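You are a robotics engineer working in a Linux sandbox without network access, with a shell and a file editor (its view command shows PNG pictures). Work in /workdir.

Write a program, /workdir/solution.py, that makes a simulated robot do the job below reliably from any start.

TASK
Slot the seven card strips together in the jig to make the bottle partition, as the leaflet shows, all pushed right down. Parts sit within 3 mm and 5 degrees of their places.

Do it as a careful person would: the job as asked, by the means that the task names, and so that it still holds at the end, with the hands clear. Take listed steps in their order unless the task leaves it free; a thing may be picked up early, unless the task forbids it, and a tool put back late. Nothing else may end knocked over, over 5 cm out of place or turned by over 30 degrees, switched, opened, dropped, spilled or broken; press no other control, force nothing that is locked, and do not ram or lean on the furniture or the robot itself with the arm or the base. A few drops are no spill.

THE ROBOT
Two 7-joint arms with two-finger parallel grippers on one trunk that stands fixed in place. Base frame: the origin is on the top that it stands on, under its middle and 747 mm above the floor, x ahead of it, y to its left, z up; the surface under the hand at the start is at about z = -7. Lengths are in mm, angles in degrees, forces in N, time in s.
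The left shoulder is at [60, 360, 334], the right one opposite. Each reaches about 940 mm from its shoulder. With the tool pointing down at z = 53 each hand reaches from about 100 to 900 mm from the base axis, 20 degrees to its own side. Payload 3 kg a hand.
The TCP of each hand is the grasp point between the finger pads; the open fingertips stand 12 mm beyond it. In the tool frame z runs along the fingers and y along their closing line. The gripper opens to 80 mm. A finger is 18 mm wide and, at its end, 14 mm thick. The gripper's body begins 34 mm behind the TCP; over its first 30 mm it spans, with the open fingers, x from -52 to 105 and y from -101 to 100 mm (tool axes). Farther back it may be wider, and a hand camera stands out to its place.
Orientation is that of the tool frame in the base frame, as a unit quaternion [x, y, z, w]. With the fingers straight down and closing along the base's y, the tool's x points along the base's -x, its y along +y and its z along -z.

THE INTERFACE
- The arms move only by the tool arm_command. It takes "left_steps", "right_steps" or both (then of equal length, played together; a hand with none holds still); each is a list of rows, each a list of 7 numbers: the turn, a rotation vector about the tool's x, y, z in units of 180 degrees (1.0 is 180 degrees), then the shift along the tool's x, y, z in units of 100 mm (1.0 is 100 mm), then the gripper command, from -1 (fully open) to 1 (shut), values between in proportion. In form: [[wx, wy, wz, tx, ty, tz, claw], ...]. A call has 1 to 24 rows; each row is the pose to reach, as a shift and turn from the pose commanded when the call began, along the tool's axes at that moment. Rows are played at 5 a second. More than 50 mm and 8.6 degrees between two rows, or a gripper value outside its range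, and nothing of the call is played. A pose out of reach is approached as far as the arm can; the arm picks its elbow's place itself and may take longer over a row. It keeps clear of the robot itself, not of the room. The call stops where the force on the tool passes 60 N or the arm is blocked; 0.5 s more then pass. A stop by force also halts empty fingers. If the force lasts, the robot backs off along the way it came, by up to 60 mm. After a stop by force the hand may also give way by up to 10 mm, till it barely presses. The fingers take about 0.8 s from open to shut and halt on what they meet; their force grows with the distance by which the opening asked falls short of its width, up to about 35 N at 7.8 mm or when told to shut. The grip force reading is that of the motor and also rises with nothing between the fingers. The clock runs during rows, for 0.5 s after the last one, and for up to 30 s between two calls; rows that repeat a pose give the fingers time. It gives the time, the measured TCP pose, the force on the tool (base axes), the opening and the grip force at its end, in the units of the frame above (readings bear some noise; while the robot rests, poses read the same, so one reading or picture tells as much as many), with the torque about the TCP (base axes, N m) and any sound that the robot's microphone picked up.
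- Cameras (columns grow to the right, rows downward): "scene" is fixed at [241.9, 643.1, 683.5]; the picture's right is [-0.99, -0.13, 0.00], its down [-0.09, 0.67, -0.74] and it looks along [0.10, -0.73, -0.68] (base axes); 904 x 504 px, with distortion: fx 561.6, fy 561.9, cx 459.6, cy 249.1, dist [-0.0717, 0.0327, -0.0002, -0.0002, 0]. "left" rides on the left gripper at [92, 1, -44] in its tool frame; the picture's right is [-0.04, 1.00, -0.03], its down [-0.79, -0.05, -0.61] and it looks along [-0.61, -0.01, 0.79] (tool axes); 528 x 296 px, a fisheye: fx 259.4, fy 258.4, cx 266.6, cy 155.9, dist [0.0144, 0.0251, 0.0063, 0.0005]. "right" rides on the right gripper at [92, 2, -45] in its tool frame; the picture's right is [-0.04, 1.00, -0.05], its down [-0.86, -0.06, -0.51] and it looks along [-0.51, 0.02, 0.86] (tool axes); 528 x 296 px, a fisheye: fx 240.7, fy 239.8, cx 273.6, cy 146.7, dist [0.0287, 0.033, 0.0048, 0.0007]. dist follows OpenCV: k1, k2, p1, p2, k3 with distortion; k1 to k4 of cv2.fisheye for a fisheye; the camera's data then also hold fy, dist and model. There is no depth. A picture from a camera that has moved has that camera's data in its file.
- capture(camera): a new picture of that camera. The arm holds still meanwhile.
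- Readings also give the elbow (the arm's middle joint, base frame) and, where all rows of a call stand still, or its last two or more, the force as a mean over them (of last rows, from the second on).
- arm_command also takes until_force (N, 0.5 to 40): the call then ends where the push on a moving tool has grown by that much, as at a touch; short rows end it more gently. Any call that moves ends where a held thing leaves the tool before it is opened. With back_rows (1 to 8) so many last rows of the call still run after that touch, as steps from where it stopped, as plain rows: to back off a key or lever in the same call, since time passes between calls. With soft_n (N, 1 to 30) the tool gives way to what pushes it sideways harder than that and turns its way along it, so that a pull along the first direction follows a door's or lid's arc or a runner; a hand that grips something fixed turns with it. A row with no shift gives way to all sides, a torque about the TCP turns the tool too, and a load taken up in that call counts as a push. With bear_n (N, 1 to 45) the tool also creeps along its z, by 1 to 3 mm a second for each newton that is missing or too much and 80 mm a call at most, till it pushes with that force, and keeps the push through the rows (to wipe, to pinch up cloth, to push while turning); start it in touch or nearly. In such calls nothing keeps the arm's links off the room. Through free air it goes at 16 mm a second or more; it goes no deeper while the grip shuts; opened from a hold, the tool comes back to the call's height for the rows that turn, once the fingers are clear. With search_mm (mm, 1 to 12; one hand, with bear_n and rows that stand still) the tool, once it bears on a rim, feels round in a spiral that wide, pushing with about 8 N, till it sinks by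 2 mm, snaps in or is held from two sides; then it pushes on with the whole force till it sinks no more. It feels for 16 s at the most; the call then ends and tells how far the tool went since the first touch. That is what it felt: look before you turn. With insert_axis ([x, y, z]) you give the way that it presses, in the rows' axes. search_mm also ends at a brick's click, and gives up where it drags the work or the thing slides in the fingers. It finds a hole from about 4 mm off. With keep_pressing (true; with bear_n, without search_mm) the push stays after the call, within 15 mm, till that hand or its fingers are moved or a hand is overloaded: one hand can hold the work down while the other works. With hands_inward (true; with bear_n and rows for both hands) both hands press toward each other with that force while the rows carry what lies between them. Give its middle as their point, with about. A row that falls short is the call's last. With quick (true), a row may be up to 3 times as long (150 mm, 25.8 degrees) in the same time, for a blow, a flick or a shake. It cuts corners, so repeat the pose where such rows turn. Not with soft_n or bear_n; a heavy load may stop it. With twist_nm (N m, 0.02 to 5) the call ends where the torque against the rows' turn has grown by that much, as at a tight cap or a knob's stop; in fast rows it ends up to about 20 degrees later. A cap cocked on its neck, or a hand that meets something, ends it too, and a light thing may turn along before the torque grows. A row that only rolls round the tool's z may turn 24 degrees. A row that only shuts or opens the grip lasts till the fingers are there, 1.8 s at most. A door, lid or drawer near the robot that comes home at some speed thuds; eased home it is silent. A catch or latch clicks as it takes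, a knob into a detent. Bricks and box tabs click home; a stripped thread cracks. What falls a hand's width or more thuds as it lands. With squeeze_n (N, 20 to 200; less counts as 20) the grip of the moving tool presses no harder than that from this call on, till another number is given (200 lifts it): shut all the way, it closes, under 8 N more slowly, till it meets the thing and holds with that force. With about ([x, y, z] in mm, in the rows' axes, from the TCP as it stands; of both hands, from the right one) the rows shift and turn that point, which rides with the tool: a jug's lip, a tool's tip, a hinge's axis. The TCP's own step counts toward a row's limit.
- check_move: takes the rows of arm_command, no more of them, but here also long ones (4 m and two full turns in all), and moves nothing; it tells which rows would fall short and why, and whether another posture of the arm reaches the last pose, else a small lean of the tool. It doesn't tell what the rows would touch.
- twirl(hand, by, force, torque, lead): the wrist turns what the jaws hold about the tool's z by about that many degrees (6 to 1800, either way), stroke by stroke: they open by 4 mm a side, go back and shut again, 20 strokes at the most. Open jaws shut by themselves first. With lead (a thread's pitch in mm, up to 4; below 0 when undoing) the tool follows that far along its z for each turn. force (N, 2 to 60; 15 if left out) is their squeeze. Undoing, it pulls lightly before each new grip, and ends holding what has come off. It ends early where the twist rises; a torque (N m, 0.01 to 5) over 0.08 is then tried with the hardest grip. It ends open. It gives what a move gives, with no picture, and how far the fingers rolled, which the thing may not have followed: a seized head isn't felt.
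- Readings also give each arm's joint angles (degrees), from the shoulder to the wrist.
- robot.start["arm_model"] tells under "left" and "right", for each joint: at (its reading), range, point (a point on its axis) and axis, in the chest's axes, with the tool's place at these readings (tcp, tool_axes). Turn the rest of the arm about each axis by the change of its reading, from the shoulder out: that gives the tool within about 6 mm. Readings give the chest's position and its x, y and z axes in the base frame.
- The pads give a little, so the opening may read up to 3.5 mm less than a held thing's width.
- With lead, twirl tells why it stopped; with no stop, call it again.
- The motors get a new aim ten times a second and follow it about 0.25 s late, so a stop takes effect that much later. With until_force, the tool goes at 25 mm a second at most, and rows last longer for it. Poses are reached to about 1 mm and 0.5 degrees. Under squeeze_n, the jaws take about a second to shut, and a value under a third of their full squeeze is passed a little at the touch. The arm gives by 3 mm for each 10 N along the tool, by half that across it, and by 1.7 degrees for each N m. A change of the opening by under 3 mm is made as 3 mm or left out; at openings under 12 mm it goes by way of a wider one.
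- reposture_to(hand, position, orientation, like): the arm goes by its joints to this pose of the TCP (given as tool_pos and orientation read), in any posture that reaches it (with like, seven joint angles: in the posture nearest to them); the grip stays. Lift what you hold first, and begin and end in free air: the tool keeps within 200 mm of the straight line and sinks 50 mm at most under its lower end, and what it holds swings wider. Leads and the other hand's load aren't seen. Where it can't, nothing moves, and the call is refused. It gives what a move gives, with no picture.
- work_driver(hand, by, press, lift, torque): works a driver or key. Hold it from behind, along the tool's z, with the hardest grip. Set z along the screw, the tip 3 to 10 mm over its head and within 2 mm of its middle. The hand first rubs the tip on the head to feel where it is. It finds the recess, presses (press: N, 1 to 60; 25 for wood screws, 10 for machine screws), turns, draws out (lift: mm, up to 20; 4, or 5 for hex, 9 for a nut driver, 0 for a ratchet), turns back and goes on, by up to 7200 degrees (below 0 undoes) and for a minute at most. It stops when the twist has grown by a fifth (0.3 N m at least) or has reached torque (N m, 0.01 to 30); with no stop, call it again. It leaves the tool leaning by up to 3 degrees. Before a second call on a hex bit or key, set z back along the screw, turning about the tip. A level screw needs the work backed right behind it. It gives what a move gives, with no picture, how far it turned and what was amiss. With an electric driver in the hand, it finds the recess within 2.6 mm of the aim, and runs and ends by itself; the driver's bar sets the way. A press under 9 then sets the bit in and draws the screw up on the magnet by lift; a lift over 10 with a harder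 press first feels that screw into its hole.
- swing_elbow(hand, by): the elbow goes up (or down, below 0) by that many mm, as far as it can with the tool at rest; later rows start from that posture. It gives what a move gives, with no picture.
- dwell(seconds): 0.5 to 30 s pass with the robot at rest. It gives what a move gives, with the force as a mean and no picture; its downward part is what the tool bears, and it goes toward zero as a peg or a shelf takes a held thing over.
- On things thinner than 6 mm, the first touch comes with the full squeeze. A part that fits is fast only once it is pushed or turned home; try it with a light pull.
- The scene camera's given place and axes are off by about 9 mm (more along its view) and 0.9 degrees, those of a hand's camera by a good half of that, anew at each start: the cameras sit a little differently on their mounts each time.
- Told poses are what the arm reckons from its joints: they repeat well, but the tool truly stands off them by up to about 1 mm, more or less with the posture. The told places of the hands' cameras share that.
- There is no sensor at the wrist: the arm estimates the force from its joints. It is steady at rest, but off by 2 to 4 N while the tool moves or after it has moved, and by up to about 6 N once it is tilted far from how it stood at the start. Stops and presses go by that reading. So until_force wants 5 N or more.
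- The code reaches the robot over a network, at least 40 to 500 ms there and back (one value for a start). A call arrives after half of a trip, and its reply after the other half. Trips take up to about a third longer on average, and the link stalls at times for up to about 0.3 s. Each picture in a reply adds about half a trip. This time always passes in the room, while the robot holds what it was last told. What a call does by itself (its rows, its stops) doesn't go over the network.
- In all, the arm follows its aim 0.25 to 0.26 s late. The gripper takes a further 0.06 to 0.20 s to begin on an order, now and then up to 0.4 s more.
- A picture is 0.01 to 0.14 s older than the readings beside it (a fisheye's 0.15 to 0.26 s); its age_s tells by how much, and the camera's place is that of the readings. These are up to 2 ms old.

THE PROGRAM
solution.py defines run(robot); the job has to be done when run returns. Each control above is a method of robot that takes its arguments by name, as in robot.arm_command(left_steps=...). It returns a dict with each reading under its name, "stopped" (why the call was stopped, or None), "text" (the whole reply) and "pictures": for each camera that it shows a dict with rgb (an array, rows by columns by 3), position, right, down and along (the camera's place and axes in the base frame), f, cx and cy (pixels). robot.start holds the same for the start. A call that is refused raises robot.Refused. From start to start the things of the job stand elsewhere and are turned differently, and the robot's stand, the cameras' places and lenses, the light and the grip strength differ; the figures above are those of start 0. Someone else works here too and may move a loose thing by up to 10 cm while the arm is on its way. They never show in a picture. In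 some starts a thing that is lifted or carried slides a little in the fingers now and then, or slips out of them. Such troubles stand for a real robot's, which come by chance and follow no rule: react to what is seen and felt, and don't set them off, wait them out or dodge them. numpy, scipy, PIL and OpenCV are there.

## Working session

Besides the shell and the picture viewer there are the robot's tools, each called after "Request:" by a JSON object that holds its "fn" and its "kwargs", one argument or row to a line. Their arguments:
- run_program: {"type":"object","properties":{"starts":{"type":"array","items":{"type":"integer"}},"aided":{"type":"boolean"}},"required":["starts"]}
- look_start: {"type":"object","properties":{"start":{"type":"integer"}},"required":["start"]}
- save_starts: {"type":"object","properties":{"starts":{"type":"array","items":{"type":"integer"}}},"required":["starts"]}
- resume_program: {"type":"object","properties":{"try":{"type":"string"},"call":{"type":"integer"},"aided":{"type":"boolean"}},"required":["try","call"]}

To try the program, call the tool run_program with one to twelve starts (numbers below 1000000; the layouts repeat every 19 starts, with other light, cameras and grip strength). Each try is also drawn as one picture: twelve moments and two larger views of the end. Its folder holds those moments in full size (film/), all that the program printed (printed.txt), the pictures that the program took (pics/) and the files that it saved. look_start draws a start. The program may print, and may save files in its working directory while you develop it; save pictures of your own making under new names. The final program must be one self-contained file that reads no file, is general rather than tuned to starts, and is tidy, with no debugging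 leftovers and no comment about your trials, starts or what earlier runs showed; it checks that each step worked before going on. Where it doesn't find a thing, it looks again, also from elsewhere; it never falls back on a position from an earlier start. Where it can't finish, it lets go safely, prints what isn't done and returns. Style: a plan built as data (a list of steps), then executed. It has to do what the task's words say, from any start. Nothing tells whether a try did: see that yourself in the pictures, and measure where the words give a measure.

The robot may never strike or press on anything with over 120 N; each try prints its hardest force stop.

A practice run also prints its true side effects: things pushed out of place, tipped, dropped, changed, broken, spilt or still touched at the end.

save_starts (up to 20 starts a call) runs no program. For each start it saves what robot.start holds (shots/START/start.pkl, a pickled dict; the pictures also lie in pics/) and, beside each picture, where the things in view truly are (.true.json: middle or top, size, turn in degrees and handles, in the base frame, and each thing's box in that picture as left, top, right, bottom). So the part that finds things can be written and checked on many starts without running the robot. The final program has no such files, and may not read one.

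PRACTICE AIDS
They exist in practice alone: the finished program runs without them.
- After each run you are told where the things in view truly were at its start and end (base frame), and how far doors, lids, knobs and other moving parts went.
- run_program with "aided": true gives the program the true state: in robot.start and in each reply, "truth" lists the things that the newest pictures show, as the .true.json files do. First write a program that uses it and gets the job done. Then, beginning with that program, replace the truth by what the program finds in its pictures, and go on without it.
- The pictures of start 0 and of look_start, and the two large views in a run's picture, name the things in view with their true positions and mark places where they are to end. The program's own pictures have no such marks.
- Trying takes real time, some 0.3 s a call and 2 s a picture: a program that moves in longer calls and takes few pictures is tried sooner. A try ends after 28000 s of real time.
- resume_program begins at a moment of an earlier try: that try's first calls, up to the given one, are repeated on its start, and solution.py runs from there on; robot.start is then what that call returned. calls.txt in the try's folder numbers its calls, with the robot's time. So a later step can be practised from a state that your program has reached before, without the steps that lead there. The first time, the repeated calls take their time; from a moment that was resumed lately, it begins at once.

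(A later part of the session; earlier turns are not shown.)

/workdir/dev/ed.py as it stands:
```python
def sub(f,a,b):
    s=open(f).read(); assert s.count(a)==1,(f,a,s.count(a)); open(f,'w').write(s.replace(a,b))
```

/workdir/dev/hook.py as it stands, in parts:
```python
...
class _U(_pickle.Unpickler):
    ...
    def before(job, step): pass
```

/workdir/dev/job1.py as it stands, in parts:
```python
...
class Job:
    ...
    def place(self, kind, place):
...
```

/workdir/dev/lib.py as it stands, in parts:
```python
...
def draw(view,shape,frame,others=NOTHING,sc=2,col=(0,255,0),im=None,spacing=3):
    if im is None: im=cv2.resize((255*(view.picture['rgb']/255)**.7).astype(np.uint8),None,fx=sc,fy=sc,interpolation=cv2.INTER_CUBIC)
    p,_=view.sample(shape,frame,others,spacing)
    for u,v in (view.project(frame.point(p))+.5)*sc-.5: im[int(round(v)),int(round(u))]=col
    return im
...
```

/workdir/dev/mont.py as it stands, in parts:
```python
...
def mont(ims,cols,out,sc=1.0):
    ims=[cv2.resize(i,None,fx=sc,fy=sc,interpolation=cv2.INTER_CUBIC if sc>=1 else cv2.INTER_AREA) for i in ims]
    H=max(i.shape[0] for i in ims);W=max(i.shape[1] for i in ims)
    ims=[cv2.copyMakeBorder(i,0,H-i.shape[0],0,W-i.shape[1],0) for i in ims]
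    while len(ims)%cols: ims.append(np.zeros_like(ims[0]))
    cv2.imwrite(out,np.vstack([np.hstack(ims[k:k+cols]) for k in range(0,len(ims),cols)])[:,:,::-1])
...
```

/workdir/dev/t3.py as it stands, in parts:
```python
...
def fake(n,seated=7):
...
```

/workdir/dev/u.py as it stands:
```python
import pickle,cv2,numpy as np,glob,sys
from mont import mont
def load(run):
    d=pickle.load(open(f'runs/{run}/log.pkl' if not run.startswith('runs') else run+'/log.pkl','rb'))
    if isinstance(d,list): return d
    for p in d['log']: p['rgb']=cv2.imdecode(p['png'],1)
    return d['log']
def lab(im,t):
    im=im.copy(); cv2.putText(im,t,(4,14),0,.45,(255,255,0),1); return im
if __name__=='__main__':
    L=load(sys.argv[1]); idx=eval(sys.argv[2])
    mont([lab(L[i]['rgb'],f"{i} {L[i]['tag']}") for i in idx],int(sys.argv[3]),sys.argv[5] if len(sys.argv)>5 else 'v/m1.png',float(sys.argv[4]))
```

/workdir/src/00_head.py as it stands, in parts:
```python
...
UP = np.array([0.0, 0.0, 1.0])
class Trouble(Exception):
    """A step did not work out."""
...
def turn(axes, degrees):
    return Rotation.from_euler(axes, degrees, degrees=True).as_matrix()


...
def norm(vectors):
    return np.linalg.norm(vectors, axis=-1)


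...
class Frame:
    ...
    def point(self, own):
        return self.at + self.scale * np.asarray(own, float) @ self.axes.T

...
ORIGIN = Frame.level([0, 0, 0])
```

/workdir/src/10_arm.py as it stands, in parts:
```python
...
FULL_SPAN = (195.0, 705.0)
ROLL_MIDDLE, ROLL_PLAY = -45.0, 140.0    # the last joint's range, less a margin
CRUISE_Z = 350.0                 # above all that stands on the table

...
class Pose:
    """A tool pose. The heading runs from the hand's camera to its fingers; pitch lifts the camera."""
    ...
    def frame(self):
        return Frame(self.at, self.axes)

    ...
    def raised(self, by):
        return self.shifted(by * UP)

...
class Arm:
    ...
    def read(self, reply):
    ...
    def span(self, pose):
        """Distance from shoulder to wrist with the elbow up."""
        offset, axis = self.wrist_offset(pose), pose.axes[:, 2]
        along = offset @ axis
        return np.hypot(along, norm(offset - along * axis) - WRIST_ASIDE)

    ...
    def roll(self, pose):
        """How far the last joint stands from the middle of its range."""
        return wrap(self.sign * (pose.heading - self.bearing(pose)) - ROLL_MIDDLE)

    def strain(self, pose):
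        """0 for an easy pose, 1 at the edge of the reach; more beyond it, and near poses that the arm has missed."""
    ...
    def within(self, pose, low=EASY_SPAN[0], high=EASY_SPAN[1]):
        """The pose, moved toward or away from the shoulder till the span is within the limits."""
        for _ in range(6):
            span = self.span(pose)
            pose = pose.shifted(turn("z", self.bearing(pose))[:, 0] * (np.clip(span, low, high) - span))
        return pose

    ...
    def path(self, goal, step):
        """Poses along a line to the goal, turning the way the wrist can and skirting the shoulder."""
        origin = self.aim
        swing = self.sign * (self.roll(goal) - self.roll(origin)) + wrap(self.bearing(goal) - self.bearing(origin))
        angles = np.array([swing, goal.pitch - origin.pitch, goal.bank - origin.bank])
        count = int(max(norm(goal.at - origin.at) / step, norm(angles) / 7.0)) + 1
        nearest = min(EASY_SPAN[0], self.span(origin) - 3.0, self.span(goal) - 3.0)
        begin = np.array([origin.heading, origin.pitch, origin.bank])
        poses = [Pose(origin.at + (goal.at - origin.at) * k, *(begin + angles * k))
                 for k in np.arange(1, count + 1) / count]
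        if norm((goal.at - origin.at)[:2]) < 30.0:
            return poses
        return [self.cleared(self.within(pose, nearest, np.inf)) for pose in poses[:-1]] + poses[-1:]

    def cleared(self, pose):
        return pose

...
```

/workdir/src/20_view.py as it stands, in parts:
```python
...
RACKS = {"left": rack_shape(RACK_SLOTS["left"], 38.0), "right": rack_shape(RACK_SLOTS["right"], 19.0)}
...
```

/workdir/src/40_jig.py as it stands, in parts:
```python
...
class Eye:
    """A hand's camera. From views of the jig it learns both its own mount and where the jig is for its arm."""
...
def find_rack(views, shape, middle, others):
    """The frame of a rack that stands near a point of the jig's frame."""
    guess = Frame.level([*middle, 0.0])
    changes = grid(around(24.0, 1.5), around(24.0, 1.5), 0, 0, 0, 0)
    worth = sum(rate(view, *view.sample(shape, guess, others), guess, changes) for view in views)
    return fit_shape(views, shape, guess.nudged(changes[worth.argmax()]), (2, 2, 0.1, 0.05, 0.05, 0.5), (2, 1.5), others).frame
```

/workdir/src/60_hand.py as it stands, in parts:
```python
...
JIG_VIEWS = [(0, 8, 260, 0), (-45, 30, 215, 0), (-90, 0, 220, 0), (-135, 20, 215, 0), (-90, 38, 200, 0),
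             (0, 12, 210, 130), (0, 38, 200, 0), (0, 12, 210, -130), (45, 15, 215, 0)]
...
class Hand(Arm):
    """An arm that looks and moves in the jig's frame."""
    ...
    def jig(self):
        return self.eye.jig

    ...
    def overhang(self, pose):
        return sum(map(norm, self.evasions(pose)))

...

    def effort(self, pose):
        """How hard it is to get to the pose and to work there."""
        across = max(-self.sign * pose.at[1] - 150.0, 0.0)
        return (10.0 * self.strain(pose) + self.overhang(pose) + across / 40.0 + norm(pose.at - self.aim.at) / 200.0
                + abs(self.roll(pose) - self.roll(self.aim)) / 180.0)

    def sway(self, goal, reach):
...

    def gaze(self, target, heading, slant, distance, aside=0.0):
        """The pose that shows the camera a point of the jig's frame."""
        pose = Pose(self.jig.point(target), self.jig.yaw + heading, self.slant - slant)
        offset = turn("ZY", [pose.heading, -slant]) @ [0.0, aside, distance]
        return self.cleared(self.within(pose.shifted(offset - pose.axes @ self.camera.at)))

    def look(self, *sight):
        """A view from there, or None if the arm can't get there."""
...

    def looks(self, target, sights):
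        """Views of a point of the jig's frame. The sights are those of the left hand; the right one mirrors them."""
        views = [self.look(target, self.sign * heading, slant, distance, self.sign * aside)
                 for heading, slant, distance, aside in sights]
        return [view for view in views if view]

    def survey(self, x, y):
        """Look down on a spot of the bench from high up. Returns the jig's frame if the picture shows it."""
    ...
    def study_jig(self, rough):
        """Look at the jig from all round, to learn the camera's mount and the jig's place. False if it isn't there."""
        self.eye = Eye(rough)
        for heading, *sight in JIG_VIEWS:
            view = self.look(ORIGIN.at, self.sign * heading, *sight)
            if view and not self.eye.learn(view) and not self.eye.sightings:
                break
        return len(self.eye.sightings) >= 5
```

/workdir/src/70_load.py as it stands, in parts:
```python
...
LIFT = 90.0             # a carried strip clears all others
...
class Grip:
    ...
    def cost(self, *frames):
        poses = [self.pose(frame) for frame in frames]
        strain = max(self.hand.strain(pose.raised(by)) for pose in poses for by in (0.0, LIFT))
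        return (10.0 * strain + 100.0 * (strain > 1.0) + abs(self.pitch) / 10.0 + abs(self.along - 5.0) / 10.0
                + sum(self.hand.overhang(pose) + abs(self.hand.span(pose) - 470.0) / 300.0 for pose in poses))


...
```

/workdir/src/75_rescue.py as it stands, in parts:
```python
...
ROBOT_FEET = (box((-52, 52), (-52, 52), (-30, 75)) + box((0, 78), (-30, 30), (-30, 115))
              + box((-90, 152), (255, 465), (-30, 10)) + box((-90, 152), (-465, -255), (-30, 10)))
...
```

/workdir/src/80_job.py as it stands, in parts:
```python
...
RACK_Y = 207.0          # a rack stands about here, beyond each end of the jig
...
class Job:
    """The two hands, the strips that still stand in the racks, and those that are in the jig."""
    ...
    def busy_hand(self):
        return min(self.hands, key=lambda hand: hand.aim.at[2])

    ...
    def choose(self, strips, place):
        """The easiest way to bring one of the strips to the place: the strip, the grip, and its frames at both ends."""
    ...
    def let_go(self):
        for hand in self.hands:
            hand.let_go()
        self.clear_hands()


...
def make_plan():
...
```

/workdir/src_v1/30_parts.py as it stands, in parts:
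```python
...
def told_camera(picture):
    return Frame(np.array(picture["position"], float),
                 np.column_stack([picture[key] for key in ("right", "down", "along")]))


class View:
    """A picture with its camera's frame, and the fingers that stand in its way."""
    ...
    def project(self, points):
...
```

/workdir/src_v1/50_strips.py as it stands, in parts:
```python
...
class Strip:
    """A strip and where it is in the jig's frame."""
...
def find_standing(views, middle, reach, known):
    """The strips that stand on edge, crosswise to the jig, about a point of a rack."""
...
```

```bash
cd /workdir && cat src/80_job.py dev/x9.py dev/t3.py dev/t4.py dev/ed.py dev/p.py dev/lib.py
```

```text
# ---------------------------------------------------------------- the job

RACK_Y = 207.0          # a rack stands about here, beyond each end of the jig
COUNT = {"long": 3, "short": 4}
PRESS_N = 36.0
SURVEY_SPOTS = [(x, y) for x in (340, 440) for y in (-100, -330, 100, 300)]      # in the base frame
SEARCH_SPOTS = np.vstack([grid(-20, around(220, 110), 15), grid(-150, around(160, 160), 0)])


class Job:
    """The two hands, the strips that still stand in the racks, and those that are in the jig."""

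    def __init__(self, robot):
        self.robot = robot
        self.hands = left, right = Hand(robot, "left"), Hand(robot, "right")
        left.partner, right.partner = right, left
        self.racks, self.loose, self.seated = {}, [], []
        self.upset, self.setbacks, self.dice = False, 0, np.random.default_rng(0)

    @property
    def busy_hand(self):
        return min(self.hands, key=lambda hand: hand.aim.at[2])

    @property
    def known(self):
        racks = (RACKS[side].placed(frame) for side, frame in self.racks.items())
        return sum(racks, JIG + shapes_of(self.loose + self.seated))

    @property
    def obstacles(self):
        return self.known + OTHERS_ROOM + ROBOT_FEET.placed(self.busy_hand.jig.inverse)

    def whim(self):
        """A made-up cost that grows with each setback, so that what has failed is not just done again."""
        return 2.0 * self.setbacks * self.dice.random()

    def find_jig(self):
        self.robot.tag = 'jig'  #dev
        for x, y in SURVEY_SPOTS:
            rough = self.hands[y < 0].survey(x, y)
            if rough and all(hand.study_jig(rough) for hand in self.hands):
                return
        raise Trouble("the jig is not to be found")

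    def find_strips(self):
        self.robot.tag = 'rack'  #dev
        self.loose = []
        for hand in (self.busy_hand, self.busy_hand.partner):
            middle = (0.0, RACK_Y * hand.sign)
            views = hand.looks([*middle, 50.0], [(0, 8, 190, -125), (0, 8, 190, 125)])
            self.loose += find_standing(views, middle, (100.0, 80.0), self.seated)
            if hand.side not in self.racks:
                self.racks[hand.side] = find_rack(views, RACKS[hand.side], middle, self.known)
        note('found', [(s.kind, s.frame.at) for s in self.loose])  #dev

    def choose(self, strips, place):
        """The easiest way to bring one of the strips to the place: the strip, the grip, and its frames at both ends."""
        options = [(strip, Grip(hand, strip.kind, along, pitch),
                    half_turned(strip.frame, turned), half_turned(place.frame, laid_turned))
                   for strip in strips for hand, along, pitch, turned, laid_turned in itertools.product(
                       self.hands, ALONG[strip.kind], (0.0, 10.0, 20.0, -8.0), (False, True), (False, True))]
        return min(options, key=lambda option: option[1].cost(*option[2:]) + abs(option[2].yaw) / 180.0
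                   + 0.5 * (option[1].hand is not self.busy_hand))

    def pick(self, place):
        """Take hold of a strip for the place, after a last look at it. Returns it with the tool's pose there."""
        strips = [strip for strip in self.loose if strip.kind == place.kind]
        if not strips:
            raise Trouble(f"no {place.kind} strip stands in a rack")
        strip, grip, *_ = self.choose(strips, place)
        self.loose.remove(strip)
        self.robot.tag = 'strip'  #dev
        views = grip.hand.looks(strip.frame.at + 25.0 * UP, [(0, 12, 165, -95), (0, 12, 165, 95)])
        seen = find_standing(views, strip.frame.at[:2], (45.0, 5.0), self.loose + self.seated)
        if not seen or seen[0].kind != place.kind:
            raise Trouble(f"a {place.kind} strip no longer stands where it did")
        _, grip, source, target = self.choose(seen[:1], place)
        note('plan', strip.kind, source.at, grip.hand.side, grip.along, grip.pitch, round(source.yaw), round(target.yaw), strip.frame.change_to(seen[0].frame))  #dev
        self.robot.tag = f'held {grip.kind} {grip.along:.2f} {grip.pitch}'  #dev
        load = Load(grip, source)
        return load, load.grip.pose(target)

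    def slot_in(self, place):
        """Bring a strip from its rack to the place, after tidying up if the last try at that went wrong."""
        if self.upset:
            self.tidy_up(place)
        if place not in self.seated:
            self.upset = True
            self.bring(*self.pick(place))
            self.seated.append(place)
        self.upset = False

    def bring(self, load, home):
        try:
            load.carry_to(home)
            load.work_down(home)
        except Trouble:
            if load.hand.holds:
                self.shelve(load.grip)
            raise

    def set_down(self, grip, frames):
        """Stand the held strip at the handiest of the frames, and return that one."""
        hand, obstacles = grip.hand, self.obstacles
        if not hand.holds:
            raise Trouble(f"the fingers do not hold the {grip.kind} strip")

        def cost(option):
            pose = grip.pose(half_turned(*option))
            return hand.effort(pose) + 10.0 * hand.strain(pose.raised(LIFT)) + 20.0 * (not hand.fits(pose, 0.0, obstacles))
        frame, turned = min(itertools.product(frames, (False, True)), key=cost)
        hand.set_down(grip.pose(half_turned(frame, turned)))
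        return frame

    def shelve(self, grip):
        """Stand the held strip in a free slot of a rack."""
        slots = [rack @ Frame.level([0.0, y, RACK_Z + HEIGHT / 2])
                 for side, rack in self.racks.items() for y in RACK_SLOTS[side]]
        self.set_down(grip, [slot for slot in slots
                             if all(abs(strip.frame.at[1] - slot.at[1]) > 17.0 for strip in self.loose)])

    def missing_kinds(self):
        there = [strip.kind for strip in self.loose + self.seated]
        return [kind for kind in COUNT if there.count(kind) < COUNT[kind]]

    def search(self, near, expected):
        """Look for a missing strip, first about the given point and then all over the work place."""
        near = np.clip(near, [-200.0, -240.0, 0.0], [0.0, 240.0, 15.0])
        for spot in [near, *sorted(SEARCH_SPOTS, key=lambda spot: norm(spot - near))]:
            strip = self.look_for_strip(spot, expected)
            if strip and norm((strip.frame.at - spot)[:2]) > 60.0:
                strip = self.look_for_strip(strip.frame.at, [strip])
            if strip:
                return strip
        return None

    def look_for_strip(self, spot, expected):
        hand = min(self.hands, key=lambda hand: abs(hand.span(Pose(hand.jig.point(spot + 120.0 * UP), 0.0)) - 450.0))
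        hand.opening = 80.0
        self.robot.tag = f'fallen {self.robot.n}'  #dev
        views = hand.looks(spot, [(0, 15, 215, -115), (0, 35, 225, 0), (0, 15, 215, 115), (-70, 0, 205, 70)])
        strip = find_fallen(views, self.missing_kinds(), spot, self.known, expected) if len(views) > 1 else None
        report(self, hand, spot, expected, strip)  #dev
        return strip

    def tidy_up(self, place):
        """Take stock after a setback, and stand what has fallen in a rack again, unless it fell into its place."""
        near, expected, self.setbacks = self.busy_hand.tool.at, [place], 0
#final        self.find_strips()
        if 'again' in vars(self): near, expected, self.setbacks = vars(self).pop('again')  #dev
        else: self.find_strips()  #dev
        for _ in range(24):
            self.again = near, expected, self.setbacks; checkpoint(self, 'search'); del self.again  #dev
            strip = self.missing_kinds() and self.search(near, expected)
            if not strip:
                break
            if place not in self.seated and is_caught(strip, place):
                self.seated.append(place)
                self.push_down(place)
                continue
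            try:
                frame = Rescue(self, strip).act()
            except Trouble as trouble:
                print(f"Setback: {trouble}.")
                self.setbacks += 1
                self.busy_hand.let_go()
                frame = replace(strip.frame, at=self.busy_hand.tool.at)
            if frame:
                near, expected = frame.at, [strip, Strip(strip.kind, frame)]
            else:
                near, expected = self.busy_hand.tool.at, []
                self.find_strips()

    def push_down(self, place):
        """Press on the strip's top edge with shut fingers, and feel that it is right down at both ends."""
        _, *ends = (self.press(place.frame.point([along, 0.0, HEIGHT / 2])) for along in (0.0, -PITCH, PITCH))
        say('p' + ','.join('%.1f' % h for h in (_, *ends)))  #dev
        if max(ends) > 1.5:
            raise Trouble(f"a {place.kind} strip stays {max(ends):.0f} mm high")

    def press(self, point):
        """Press on a point of the jig's frame, askew so that no strip gets between the fingers."""
        options = [(hand, Pose(hand.jig.point(point) + FINGERTIP * UP, hand.jig.yaw + heading))
                   for hand in self.hands for heading in range(-150, 180, 30) if heading % 90]
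        hand, flush = min(options, key=lambda option: option[0].effort(option[1]))
        return hand.press(flush, PRESS_N)

    def inspect(self):
        """Look the partition over, and press again what has come up meanwhile."""
        self.robot.tag = 'inspect'  #dev
        for _ in range(4):
            high = [place for place, rise in self.rises(self.seated) if rise > 1.8]
            if not high:
                return
            for place in high:
                self.push_down(place)
        if any(rise > 3.0 for _, rise in self.rises(self.seated)):
            raise Trouble("a strip does not stay down")

    def rises(self, places):
        """For each place, how far the higher end of its strip stands above it."""
        views = self.busy_hand.looks(30.0 * UP, [(0, 30, 175, -70), (0, 0, 175, 70), (-90, 10, 185, 0)])
        for place in places:
            fit = fit_seated(views, place, [other for other in self.seated if other is not place])
            ends = [[end * LENGTH[place.kind] / 2, 0.0, 0.0] for end in (1, -1)]
            note('seated', place.kind, place.frame.change_to(fit.frame), round(fit.support, 2))  #dev
            yield place, np.max((fit.frame.point(ends) - place.frame.point(ends))[:, 2]) * (place.kind == "short")

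    def clear_hands(self):
        for hand in (self.busy_hand, self.busy_hand.partner):
            hand.park()

    def let_go(self):
        for hand in self.hands:
            hand.let_go()
        self.clear_hands()


# ---------------------------------------------------------------- the plan

@dataclass(frozen=True)
class Step:
    words: str
    action: Callable
    arguments: tuple = ()
    tries: int = 4

    def perform(self, job):
        """Try the step till it works. False if it doesn't."""
        for _ in range(self.tries):
            checkpoint(job, self.words)  #dev
            try:
                self.action(job, *self.arguments)
                return True
            except (Trouble, job.robot.Refused) as trouble:
                print(f"Setback: {trouble}.")
        return False


# The leaflet's steps: the long strips with their slots up, then the inner and the outer short ones with theirs down.
LEAFLET = [("long", [("far", PITCH, 0.0), ("middle", 0.0, 0.0), ("near", -PITCH, 0.0)]),
           ("short", [("inner left", 0.0, 0.5 * PITCH), ("inner right", 0.0, -0.5 * PITCH)]),
           ("short", [("outer left", 0.0, 1.5 * PITCH), ("outer right", 0.0, -1.5 * PITCH)])]


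def make_plan():
    plan = [Step("find the jig", Job.find_jig), Step("find the strips", Job.find_strips)]
    for kind, places in LEAFLET:
        for name, x, y in places:
            place = Strip(kind, Frame.level([x, y, HEIGHT / 2], 90.0 if kind == "long" else 0.0))
            plan.append(Step(f"slot in the {name} {kind} strip", Job.slot_in, (place,), tries=9))
            if kind == "short":
                plan.append(Step(f"push the {name} {kind} strip right down", Job.push_down, (place,)))
        plan.append(Step("check that all strips so far are right down", Job.inspect))
    return plan + [Step("take the hands clear", Job.clear_hands)]


def run(robot):
    job, plan = restore() or Job(robot), make_plan()  #dev
#final    job, plan = Job(robot), make_plan()
    for number, step in enumerate(plan):
        if number < getattr(job, 'number', 0): continue  #dev
        job.number = number  #dev
        if before(job, step): return  #dev
        if not step.perform(job):
            print('FAILED', step.words)  #dev
#final            print("Not done: " + "; ".join(rest.words for rest in plan[number:]) + ".")
            with suppress(Trouble, robot.Refused):
                job.let_go()
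            return
    print("The partition is made, with all seven strips right down.")

def before(job, step):
    if not hasattr(job, 'drops'):
        rng = np.random.default_rng(int(abs(job.robot.start['pictures']['scene']['position'][0])*1000))
        n = rng.integers(0, 7); job.drops = {int(k): int(rng.integers(13, 32)) for k in (n, min(n+1, 6), max(n-1, 0))}
    job.robot.drop_in = None
    if step.action is Job.slot_in:
        i = len(job.seated)
        if not job.drops and not job.upset: return True
        if i in job.drops: job.robot.drop_in = job.drops.pop(i); print(f'\nDROP{i}', end=' ')
exec(open('dev/lib.py').read())
import io
class _U(pickle.Unpickler):
    def persistent_load(self,name): return globals().get(name)
def state(run,n): return _U(io.BytesIO(pickle.load(open(f'runs/{run}/states.pkl','rb'))[n])).load()
def say(*a): pass
note=say
class R: pass
def fake(n,seated=7):
    for m in (n,n+19,n+95,n+114):
        try: J=true_jig(truth(m))
        except Exception: J=None
        if J: break
    r=R(); r.start=start(n); job=Job(r)
    if J is None: J={6:Frame.level([298,-129,9],-14,.95),11:Frame.level([307,56,3],0,.95),17:Frame.level([348,-45,3],0,.93),2:Frame.level([356,50,3],0,.95),14:Frame.level([289,-113,5],-8,.95)}[n]; print('guess',n)
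    for h in job.hands: h.eye=Eye(J)
    job.racks={'left':Frame.level([0,200/J.scale,0]),'right':Frame.level([0,-205/J.scale,0])}
    P=[s.arguments[0] for s in make_plan() if s.action is Job.slot_in]
    job.seated=P[:seated]
    job.loose=[Strip('long' if side=='left' else 'short',rack@Frame.level([0,y,24.5])) for side,rack in job.racks.items() for y in RACK_SLOTS[side]]
    return job
def why(hand,pose,gap,obstacles):
    s=hand.span(pose)
    if hand.strain(pose)>=0.9: return 'roll' if abs(hand.roll(pose))>138 else 'near' if s<300 else 'far'
    e=[norm(v) for v in hand.evasions(pose)]
    if sum(e)>=5: return ['leaf','own','other','trunk'][int(np.argmax(e))]
    if not hand.fits(pose,gap,obstacles): return 'feet' if not hand.fits(pose,gap,ROBOT_FEET.placed(hand.jig.inverse)) else 'obst'
if __name__=='__main__' and sys.argv[0].endswith('t3.py'):
  for n in range(19):
    job=fake(n,6); O=job.obstacles; print(n,job.hands[0].jig.at.round(),round(job.hands[0].jig.yaw),round(job.hands[0].jig.scale,2))
    for h in job.hands:
      for sense in (1,-1):
        out=[]
        for y in around(76,38):
            t=Tipping(h,y,sense); w=[(i,why(h,p,TIPPING_GAP,O)) for i,p in enumerate(t.keys)]; w=[f'{b}{a}' for a,b in w if b]
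            out.append(w[0] if w else 'OK')
        print('   ',h.side[0],sense,*out,end=' |')
    print()
exec(open('dev/t3.py').read())
for n in range(19):
  for seated in (2,6):
    job=fake(n,seated); O=job.obstacles
    if seated==2: print(n,job.hands[0].jig.at.round(),round(job.hands[0].jig.yaw),round(job.hands[0].jig.scale,2))
    for h in job.hands:
        sense=-h.sign; out=[]
        for y in around(95,19):
            t=Tipping(h,y-6.6*sense,sense); w=[(i,why(h,p,TIPPING_GAP,O)) for i,p in enumerate(t.keys)]; w=[f'{b[:2]}{a}' for a,b in w if b]
            out.append(w[0] if w else 'OK!')
        print('   ',h.side[0],*out,end=' |')
    print()
def sub(f,a,b):
    s=open(f).read(); assert s.count(a)==1,(f,a,s.count(a)); open(f,'w').write(s.replace(a,b))
exec(open('dev/lib.py').read())
L=load(sys.argv[1]); a=[int(x) for x in sys.argv[2:4]]; cols=int(sys.argv[4]) if len(sys.argv)>4 else 3
mont([lab((255*(p['rgb']/255)**.7).astype(np.uint8),f"{p['n']} {p['tag']}") for p in L[a[0]:a[1] or None] if p['side']!='scene'],cols,'v/m1.png',float(sys.argv[5]) if len(sys.argv)>5 else 0.8)
import sys,glob,json,re,time; sys.path.insert(0,'dev')
for f in sorted(glob.glob('src/*.py')): exec(compile(open(f).read(),f,'exec'))
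from u import *
np.set_printoptions(suppress=True,linewidth=200,precision=2)
def start(n): return pickle.load(open(f'shots/{n}/start.pkl','rb'))
def truth(n):
    o={}
    for f in glob.glob(f'shots/{n}/pics/*.true.json'):
        d=json.load(open(f)); d=d if isinstance(d,list) else d.get('things',d)
        for t in d: o[tuple(t['centre'])]=t
    return list(o.values())
def true_jig(T):
    T=[t for t in T if 'strip' in t['name']]
    if len(T)!=7: return None
    C=np.array([t['centre'] for t in T]); yaw=np.median([(t['yaw']+90)%180-90 for t in T]); M=turn('z',yaw)
    q=C@M; q=q[np.argsort(q[:,1])]
    s=np.mean([t['size'][0]/(174 if 'long' in t['name'] else 136) for t in T])
    return Frame.level(M@[(np.median(q[:4,0])+np.median(q[4:,0]))/2,(q[:4,1].sum()+205*4+q[4:,1].sum()-600)/7,q[:,2].mean()-24*s],yaw,s)
def draw(view,shape,frame,others=NOTHING,sc=2,col=(0,255,0),im=None,spacing=3):
    if im is None: im=cv2.resize((255*(view.picture['rgb']/255)**.7).astype(np.uint8),None,fx=sc,fy=sc,interpolation=cv2.INTER_CUBIC)
    p,_=view.sample(shape,frame,others,spacing)
    for u,v in (view.project(frame.point(p))+.5)*sc-.5: im[int(round(v)),int(round(u))]=col
    return im
def tool(p):
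    r=p['read']; s=p['side']; return Frame(np.array(r[s+'_tool_pos']),Rotation.from_quat(r[s+'_orientation']).as_matrix()), r[s+'_finger_gap']
HOME=Frame.level([0,0,0])
def rect(view,o,ex,ey,xr,yr,res=0.12,g=5):
    xs=np.arange(xr[0],xr[1],res); ys=np.arange(yr[1],yr[0],-res)
    P=o+xs[None,:,None]*np.array(ex,float)+ys[:,None,None]*np.array(ey,float)
    im=cv2.remap(view.picture['rgb'].astype(np.float32),view.project(P).astype(np.float32),None,cv2.INTER_CUBIC)
    im=np.clip(255*(np.maximum(im,0)/np.percentile(im,99))**.7,0,255).astype(np.uint8)
    for x in np.arange(np.ceil(xr[0]/g)*g,xr[1],g):
        for y in np.arange(np.ceil(yr[0]/g)*g,yr[1],g):
            cv2.circle(im,(int((x-xr[0])/res),int((yr[1]-y)/res)),2 if x%(2*g)==0 and y%(2*g)==0 else 1,(255,0,0) if x==0 or y==0 else (0,255,0),-1)
    return im
DBG={}
def eye_of(p):
    at,yaw,s,v=p['eye']; e=Eye(Frame.level(at,yaw,s)); e.values=v; e.jig=e.frames(v,ORIGIN)[0]; return e
def view_of(p): return eye_of(p).view(p,*tool(p))
```

```bash
cd /workdir && cp -r src old/src_v2 && cat > /tmp/e.py <<'EOF'
exec(open('dev/ed.py').read())
sub('src/10_arm.py','''        return [self.cleared(self.within(pose, nearest, np.inf)) for pose in poses[:-1]] + poses[-1:]
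''','''        poses = [self.cleared(self.within(pose, nearest, np.inf)) for pose in poses[:-1]] + poses[-1:]
        return [replace(pose, at=at) for before, pose in zip([origin, *poses], poses)
                for at in np.linspace(before.at, pose.at, int(norm(pose.at - before.at) / LONGEST_ROW) + 2)[1:]]
''')
sub('src/10_arm.py','''CRUISE_Z = 350.0 ''','''LONGEST_ROW = 48.0
CRUISE_Z = 350.0 ''')
sub('src/60_hand.py','''    def effort(self, pose):
        """How hard it is to get to the pose and to work there."""
        across = max(-self.sign * pose.at[1] - 150.0, 0.0)
        return (10.0 * self.strain(pose) + self.overhang(pose) + across / 40.0 + norm(pose.at - self.aim.at) / 200.0
                + abs(self.roll(pose) - self.roll(self.aim)) / 180.0)
''','''    def awkwardness(self, pose):
        """How hard it is to work at the pose."""
        across = max(-self.sign * pose.at[1] - 150.0, 0.0)
        return 10.0 * self.strain(pose) + self.overhang(pose) + across / 40.0

    def effort(self, pose):
        """How hard it is to get to the pose and to work there."""
        return (self.awkwardness(pose) + norm(pose.at - self.aim.at) / 200.0
                + abs(self.roll(pose) - self.roll(self.aim)) / 180.0)
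''')
sub('src/60_hand.py','''    def looks(self, target, sights):
        """Views of a point of the jig's frame. The sights are those of the left hand; the right one mirrors them."""
        views = [self.look(target, self.sign * heading, slant, distance, self.sign * aside)
                 for heading, slant, distance, aside in sights]
        return [view for view in views if view]
''','''    def looks(self, target, sights):
        return [view for view in (self.look(target, *sight) for sight in sights) if view]
''')
sub('src/60_hand.py','''        """The pose that shows the camera a point of the jig's frame."""
        pose = Pose(self.jig.point(target), self.jig.yaw + heading, self.slant - slant)
        offset = turn("ZY", [pose.heading, -slant]) @ [0.0, aside, distance]
''','''        """The pose that shows the camera a point of the jig's frame. The right hand mirrors the left one's."""
        pose = Pose(self.jig.point(target), self.jig.yaw + self.sign * heading, self.slant - slant)
        offset = turn("ZY", [pose.heading, -slant]) @ [0.0, self.sign * aside, distance]
''')
sub('src/60_hand.py','def gaze(self, target, heading, slant, distance, aside=0.0):','def gaze(self, target, heading, slant, distance, aside):')
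sub('src/60_hand.py','''        """Look at the jig from all round, to learn the camera's mount and the jig's place. False if it isn't there."""
        self.eye = Eye(rough)
        for heading, *sight in JIG_VIEWS:
            view = self.look(ORIGIN.at, self.sign * heading, *sight)
''','''        """Look at the jig from all round, to learn the camera's mount and the jig's place. False if that fails."""
        self.eye = Eye(rough)
        if self.span(Pose(rough.at, 0.0)) > FULL_SPAN[1]:
            return False
        for sight in JIG_VIEWS:
            view = self.look(ORIGIN.at, *sight)
''')
sub('src/70_load.py','''        strain = max(self.hand.strain(pose.raised(by)) for pose in poses for by in (0.0, LIFT))
        return (10.0 * strain + 100.0 * (strain > 1.0) + abs(self.pitch) / 10.0 + abs(self.along - 5.0) / 10.0
                + sum(self.hand.overhang(pose) + abs(self.hand.span(pose) - 470.0) / 300.0 for pose in poses))
''','''        passed = [pose.raised(by) for pose in poses for by in (0.0, LIFT)]
        return (max(map(self.hand.awkwardness, passed)) + 100.0 * (max(map(self.hand.strain, passed)) > 1.0)
                + abs(self.pitch) / 10.0 + abs(self.along - 5.0) / 10.0
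                + sum(abs(self.hand.span(pose) - 470.0) / 300.0 for pose in poses))
''')
sub('src/80_job.py','''        self.hands = left, right = Hand(robot, "left"), Hand(robot, "right")
''','''        self.arms = self.hands = left, right = Hand(robot, "left"), Hand(robot, "right")
''')
sub('src/80_job.py','''            rough = self.hands[y < 0].survey(x, y)
            if rough and all(hand.study_jig(rough) for hand in self.hands):
                return
''','''            rough = self.arms[y < 0].survey(x, y)
            hands = [hand for hand in self.arms if rough and hand.study_jig(rough)]
            if hands:
                self.hands = hands
                return
''')
sub('src/80_job.py','''    def find_strips(self):
        self.robot.tag = 'rack'  #dev
        self.loose = []
        for hand in (self.busy_hand, self.busy_hand.partner):
            middle = (0.0, RACK_Y * hand.sign)
            views = hand.looks([*middle, 50.0], [(0, 8, 190, -125), (0, 8, 190, 125)])
            self.loose += find_standing(views, middle, (100.0, 80.0), self.seated)
            if hand.side not in self.racks:
                self.racks[hand.side] = find_rack(views, RACKS[hand.side], middle, self.known)
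''','''    def looks(self, target, sights, favourite=None):
        """At least two views of a point of the jig's frame, by the favourite hand or else the handiest."""
        def cost(hand):
            return hand is not favourite, sum(hand.effort(hand.gaze(target, *sight)) for sight in sights)
        for hand in sorted(self.hands, key=cost):
            views = hand.looks(target, sights)
            if len(views) > 1:
                return views
        raise Trouble("neither hand gets a view of the work")

    def find_strips(self):
        self.robot.tag = 'rack'  #dev
        self.loose = []
        for side in sorted(RACKS, key=lambda side: side != self.busy_hand.side):
            middle = (0.0, RACK_Y[side])
            views = self.looks([*middle, 50.0], [(0, 8, 190, -125), (0, 8, 190, 125)])
            self.loose += find_standing(views, middle, (100.0, 80.0), self.seated)
            if side not in self.racks:
                self.racks[side] = find_rack(views, RACKS[side], middle, self.known)
''')
sub('src/80_job.py','RACK_Y = 207.0          # a rack stands about here, beyond each end of the jig','RACK_Y = {"left": 207.0, "right": -207.0}      # a rack stands about here, beyond each end of the jig')
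sub('src/80_job.py','''views = grip.hand.looks(strip.frame.at + 25.0 * UP, [(0, 12, 165, -95), (0, 12, 165, 95)])''','''views = self.looks(strip.frame.at + 25.0 * UP, [(0, 12, 165, -95), (0, 12, 165, 95)], grip.hand)''')
sub('src/80_job.py','''        for hand in self.hands:
            hand.let_go()''','''        for hand in self.arms:
            hand.let_go()''')
EOF
python3 /tmp/e.py && cat > dev/t5.py <<'EOF'
exec(open('dev/t3.py').read())
def ok(h,t,s):
    p=h.gaze(t,*s); return h.strain(p)<0.8 and h.overhang(p)<5
for n in range(19):
    job=fake(n,0); J=job.hands[0].jig
    job.hands=[h for h in job.hands if h.span(Pose(J.at,0.))<=FULL_SPAN[1]]
    print(n,J.at.round(),round(J.yaw),[(h.side[0],round(h.span(Pose(J.at,0.))),sum(ok(h,ORIGIN.at,s) for s in JIG_VIEWS)) for h in job.hands],end=' ')
    for side in RACKS:
        S=[(0, 8, 190, -125), (0, 8, 190, 125)]; t=[0,RACK_Y[side],50]
        print(side[0]+':',*['%s%d/%.0f'%(h.side[0],sum(ok(h,t,s) for s in S),sum(h.awkwardness(h.gaze(t,*s)) for s in S)) for h in job.hands],end=' ')
    P=[s.arguments[0] for s in make_plan() if s.action is Job.slot_in]
    out=[]
    for st in job.loose:
        worst=None
        for p in P:
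            s=Strip(p.kind,st.frame); _,g,a,b=job.choose([s],p); c=g.cost(a,b)
            v=sum(ok(g.hand,s.frame.at+25*UP,q) for q in [(0, 12, 165, -95), (0, 12, 165, 95)])
            if not worst or c>worst[0]: worst=(c,g,v,a)
        c,g,v,a=worst; out.append('%s%.0fp%d%s%s'%(g.hand.side[0].upper(),c,g.pitch,'t' if abs(a.yaw)>90 else '','' if v==2 else 'V%d'%v))
    print('|',*out)
EOF
python3 dev/t5.py; python3 dev/p.py 060_start50 0 0 3 1.0
```

```text
0 [311.  36.   5.] -14 [('l', 344, np.int64(9)), ('r', 400, np.int64(8))] l: l2/0 r2/4 r: l2/4 r2/0 | R3p0 L3p10 L3p10 L4p0 L3p0 L2p0 R2p0
1 [312.  33.   5.] 3 [('l', 348, np.int64(9)), ('r', 398, np.int64(9))] l: l2/0 r2/4 r: l2/3 r2/0 | L3p10 L4p20 L4p20 L4p0 L3p0 L2p0 L2p0
guess 2
2 [356.  50.   3.] 0 [('l', 362, np.int64(9)), ('r', 436, np.int64(9))] l: l2/0 r2/4 r: l2/3 r2/0 | L3p0 L3p0 L3p10 R2p0 L3p0 L2p0 L2p0
3 [363.  80.  10.] -3 [('l', 345, np.int64(9)), ('r', 462, np.int64(8))] l: l2/0 r2/4 r: l2/3 r2/0 | L3p0 L3p10 L3p10 L3p0 L2p0 L2p0 L2p0
4 [359. -99.   8.] 5 [('l', 475, np.int64(8)), ('r', 331, np.int64(9))] l: l2/0 r2/2 r: l2/4 r2/0 | L2p0 L2p0 L2p0 R3p10 R3p10 R3p10 R3p0
5 [ 356. -394.    4.] 13 [('r', 244, np.int64(9))] l: r2/0 r: r2/0 | R8p20 R8p20 R8p20 R8p20 R8p20 R8p20 R8p20
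guess 6
6 [ 298. -129.    9.] -14 [('l', 471, np.int64(9)), ('r', 271, np.int64(9))] l: l2/0 r2/1 r: l2/5 r2/0 | L3p0 L3p0 L3p0 L8p0t L7p0t L6p0 L5p0
7 [306. -23.   9.] -8 [('l', 385, np.int64(9)), ('r', 350, np.int64(8))] l: l2/0 r2/3 r: l2/4 r2/0 | R2p0 R3p0 R3p0 L5p0 L4p0 L4p0 L3p0
8 [306. -32.  11.] -8 [('l', 392, np.int64(9)), ('r', 342, np.int64(8))] l: l2/0 r2/3 r: l2/4 r2/0 | R2p0 R2p0 L2p0 L6p0 L5p0 R4p20 L3p0
9 [317. 115.  10.] 12 [('l', 291, np.int64(9)), ('r', 467, np.int64(9))] l: l2/0 r2/6 r: l2/1 r2/0 | R5p0 R6p0 R7p0 R2p0 R2p0 R2p0 R2p0
10 [280.  24.   5.] -10 [('l', 336, np.int64(9)), ('r', 375, np.int64(8))] l: l2/0 r2/4 r: l2/4 r2/0 | R3p0 R4p0 R4p0 L4p0 L3p0 L2p0 L2p0
guess 11
11 [307.  56.   3.] 0 [('l', 328, np.int64(9)), ('r', 415, np.int64(8))] l: l2/0 r2/4 r: l2/3 r2/0 | R4p0 R5p0 L4p20 R3p10 R3p0 R2p0 R2p0
12 [307.   1.  12.] 0 [('l', 366, np.int64(9)), ('r', 368, np.int64(9))] l: l2/0 r2/4 r: l2/4 r2/0 | R2p0 R3p0 R4p0 R4p20 R4p10 R3p10 R2p0
13 [282.  38.   7.] -7 [('l', 326, np.int64(9)), ('r', 387, np.int64(8))] l: l2/0 r2/4 r: l2/3 r2/0 | L4p10 L4p20 L4p20 L4p0 L3p0 L2p0 L2p0
14 [ 290. -110.   11.] -8 [('l', 450, np.int64(9)), ('r', 277, np.int64(9))] l: l2/0 r2/1 r: l2/6 r2/0 | R2p0 L2p0 L2p0 L7p0t L7p0t L6p0 L5p0
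15 [331.  -7.   4.] -1 [('l', 388, np.int64(9)), ('r', 378, np.int64(9))] l: l2/0 r2/4 r: l2/4 r2/0 | R2p0 R3p0 R4p0 R3p10 R3p10 R3p0 R2p0
16 [299. -95.  10.] -8 [('l', 442, np.int64(9)), ('r', 294, np.int64(9))] l: l2/0 r2/2 r: l2/5 r2/0 | L2p0 L2p0 L2p0 L7p0 L6p0 L5p0 L5p0
guess 17
17 [348. -45.   3.] 0 [('l', 427, np.int64(9)), ('r', 361, np.int64(9))] l: l2/0 r2/3 r: l2/4 r2/0 | L2p0 L2p0 L2p0 R3p10 R3p10 R3p0 L3p0
18 [272.  25.   2.] -13 [('l', 333, np.int64(9)), ('r', 373, np.int64(8))] l: l2/0 r2/4 r: l2/4 r2/0 | L3p10 L4p10 L4p10 L4p0 L3p0 L2p0 L2p0
```

View /workdir/v/m1.png

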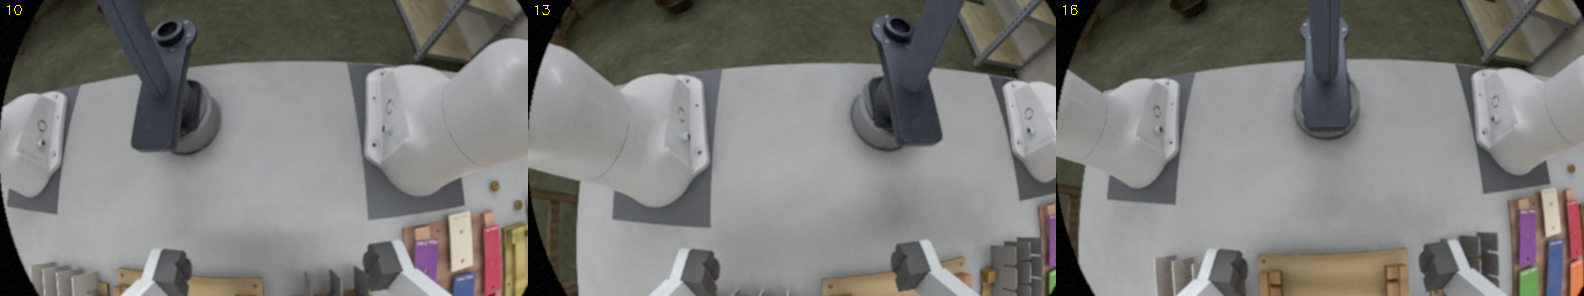

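```bash
cd /workdir && cat > /tmp/t.py <<'EOF'
exec(open('dev/lib.py').read())
from scipy.optimize import least_squares
L=[p for p in load('060_start50') if p['side']!='scene']
V=[View(p,told_camera(p)) for p in L]
def tri(px):
    r=least_squares(lambda P:np.concatenate([v.project(P)-q for v,q in zip(V,px) if q]),[50,0,80.]); return r.x,r.fun
print(tri([(132,147),(369,146),(248,126)]))
print(tri([(175,149),(413,141),(293,126)]))
print([v.camera.at for v in V])
ims=[draw(v,ROBOT_FEET,ORIGIN,sc=3)[100:700,x:x+600] for v,x in zip(V,(250,850,500))]
mont(ims,3,'v/m1.png',0.9)
EOF
python3 /tmp/t.py
```

```text
(array([ 74.65, -36.83, 102.43]), array([ 0.61,  1.71,  0.68, -3.5 , -1.14,  2.09]))
(array([ 74.98,  17.5 , 102.15]), array([-0.47, -1.58, -0.29,  0.81,  0.68,  0.89]))
[array([145.4, 124.6, 332.4]), array([ 144.9, -134.6,  332.3]), array([176.2,  -5. , 362.1])]
```

View /workdir/v/m1.png

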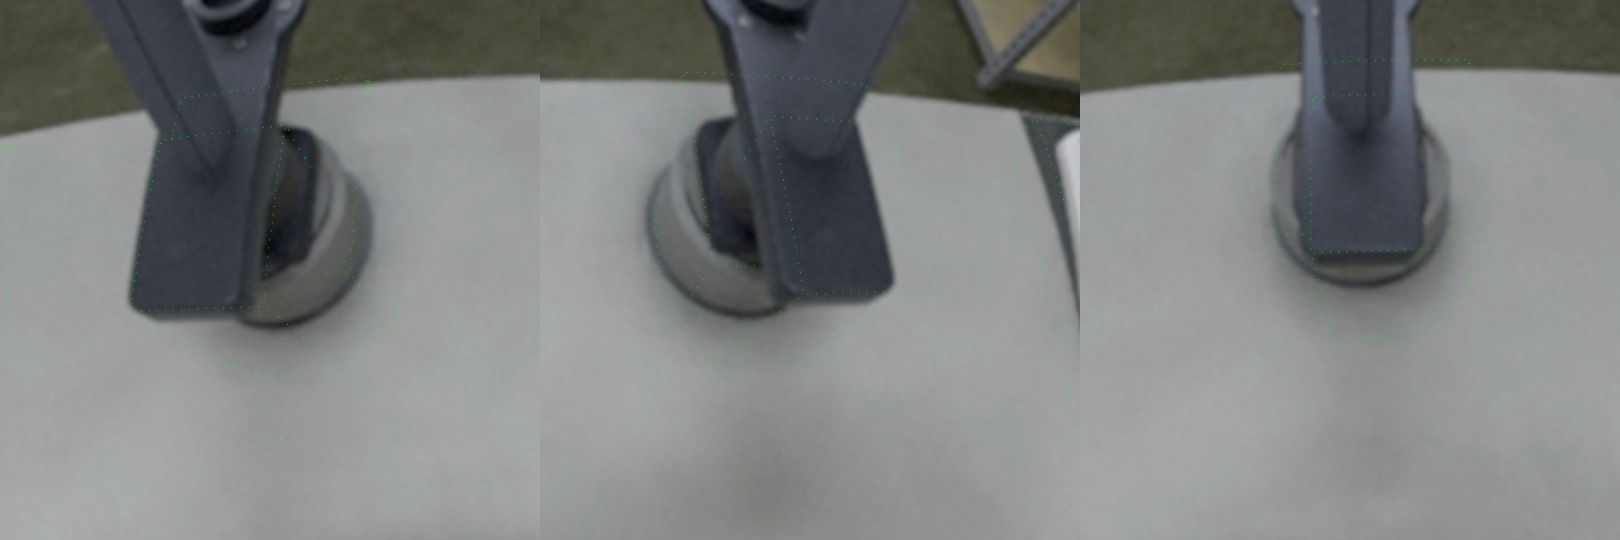

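```bash
cd /workdir && ls runs | tr '\n' ' '; echo; for d in runs/05[0-9]_* runs/04[0-9]_*; do [ -f $d/printed.txt ] && grep -q '<' $d/printed.txt && { echo "== $d"; grep -o 'DROP[0-9]\|slipped\|<[^>]*>\|lift\|lay\|tip \|slide\|drag' $d/printed.txt | tr '\n' ' ' | cut -c1-420; echo; }; done; cat dev/f1.py | head -20; cat dev/slips.py
```

```text
002_start0 003_start0 004_start0 005_start0 006_start0 007_start1 007_start18 007_start5 008_start1 009_start1 010_start1 011_start0 013_start15 013_start18 013_start28 013_start4 013_start5 013_start7 014_start1 014_start18 014_start5 015_start1 015_start18 016_start18 017_start18 018_start18 019_start18 020_start18 021_start18 022_start18 023_start18 024_start18 025_start18 026_start0 026_start2 026_start3 026_start4 027_start3 028_start40 028_start41 029_start0 029_start10 029_start12 029_start14 029_start17 029_start3 029_start6 029_start8 030_start17 031_start17 032_start17 033_start17 034_start17 035_start17 036_start17 037_start17 038_start17 039_start17 040_start17 041_start17 042_start17 043_start17 044_start17 045_start17 046_start17 047_start17 048_start17 049_start17 050_start17 051_start17 052_start17 053_start42 053_start43 054_start43 055_start44 055_start50 055_start56 057_start100 057_start101 057_start106 057_start109 057_start44 057_start50 058_start44 058_start50 058_start52 058_start62 059_start52 060_start50 
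== runs/055_start56
DROP1 slipped <-4,2,84 t170 y-89 w8 TRUE 0,0,28 t0> lift lay <0,0,28 t2 y-89 w9> DROP2 DROP3 slipped <-3,19,67 t1 y0 w15> 

== runs/057_start100
<run_path> 

== runs/058_start44
DROP1 slipped <0,0,29 t0 y-89 w16> DROP2 

== runs/058_start50
DROP0 slipped <38,0,28 t0 y-90 w18> DROP1 DROP2 <-43,58,19 t92 y-105 w31> drag <-114,64,-10 t89 y-87 w43> slide tip  <-114,64,-11 t90 y-87 w43> slide tip  <-114,64,-11 t91 y-87 w30> <-114,64,-11 t89 y-87 w40> slide tip  <-114,64,-11 t90 y-87 w43> <-114,64,-10 t89 y-87 w40> slide tip  <-114,64,-11 t90 y-87 w44> <-114,64,-10 t89 y-87 w41> slide tip  <-114,64,-11 t90 y-87 w43> <-114,64,-10 t89 y-87 w40> slide tip  <-114

== runs/058_start52
<2,26,15 t92 y-76 w38?> drag <-69,22,1 t90 y-70 w30?> <-69,22,1 t90 y-70 w32?> drag <-80,22,1 t102 y-72 w35?> <-80,23,1 t102 y-72 w36?> drag <-86,22,0 t101 y-72 w38?> drag <-94,22,-1 t100 y-73 w39?> drag <-98,22,-1 t99 y-74 w36?> drag <-105,21,-2 t99 y-75 w36?> drag <-109,22,-2 t98 y-76 w36?> drag <-115,22,-3 t98 y-77 w35?> drag <-115,22,-3 t98 y-78 w36?> drag <-116,21,-3 t98 y-78 w34?> drag <-118,21,-4 t98 y-79 w34?

== runs/059_start52
<-121,21,-11 t91 y-81 w37?> 

== runs/042_start17
<run_path> 

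== runs/043_start17
<run_path> 

== runs/049_start17
<run_path> 

exec(open('dev/lib.py').read())
def cases(run):
    L=load(run); G={}
    for p in L:
        if p['tag'].startswith('fallen'): G.setdefault(p['tag'],[]).append(p)
    for tag,P in G.items():
        _,kind,x,y=tag.split(); e=eye_of(P[0]); s=e.jig.scale; mid=np.array([min(float(x),0),float(y),15])
        T={}
        for p in P[::-1]:
            for t in p['truth']:
                if 'strip' in t['name'] and all(norm(np.subtract(t['centre'],k))>8 for k in T): T[tuple(t['centre'])]=t
        T=list(T.values())
        for t in T: t['at']=e.jig.inverse.point(t['centre'])
        if len(T)<3:
            mk=lambda k,at,yaw,tilt: dict(name=k+' strip',at=np.array(at,float),yaw=yaw+e.jig.yaw,tilt=tilt)
            V=[view_of(p) for p in P]
            T=[mk(kind,mid,0,90)]+[mk(q.kind,q.frame.at,0,0) for y in (207,-207) for q in find_standing([V[0],V[2]],(0,y),(100,80),[])]
            T+=[mk('long',[x,0,28],90,0) for x in (38,0,-38)[:{'6':2,'4':0,'7':1}[run[-1]]]]
        me=min([t for t in T if kind in t['name']],key=lambda t:norm(t['at'][:2]-mid[:2])-t['tilt'])
        known=JIG+RACKS['left'].placed(Frame.level([0,200/s,0]))+RACKS['right'].placed(Frame.level([0,-205/s,0]))
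import sys,re
for run in sys.argv[1:]:
    L=open(f'runs/{run}/trace.txt').read().split('\n'); prev=None; t0=0;z0=0; grips=0
    for l in L:
        m=re.match(r'(\d+) t(\d+) arm . \[(\S+) (\S+) (\S+)\].* g(\S+)( in\[(\S+) (\S+) (\S+)\] t(\d+))?',l)
        if not m: continue
        if 'held thing left' in l: print(run,m[1],'grip#',grips,'DROP dt',int(m[2])-t0,'at',m[3],m[4],m[5],' '.join(re.findall(r'NEW\S+ \S+ \S+ \S+ \S+',l))); prev=None; continue
        if m[7]:
            cur=[float(m[8]),float(m[9]),float(m[10]),int(m[11])]
            if prev is None: t0=int(m[2]); grips+=float(m[6])>1
            elif float(m[6])>.2 and (abs(cur[0]-prev[0])>2.2 or prev[2]-cur[2]>1.8 or abs(cur[3]-prev[3])>2): print(run,m[1],'grip#',grips,'slide dt',int(m[2])-t0,'at',m[3],m[4],m[5],'g',m[6],prev,cur)
            prev=cur
        else: prev=None
```

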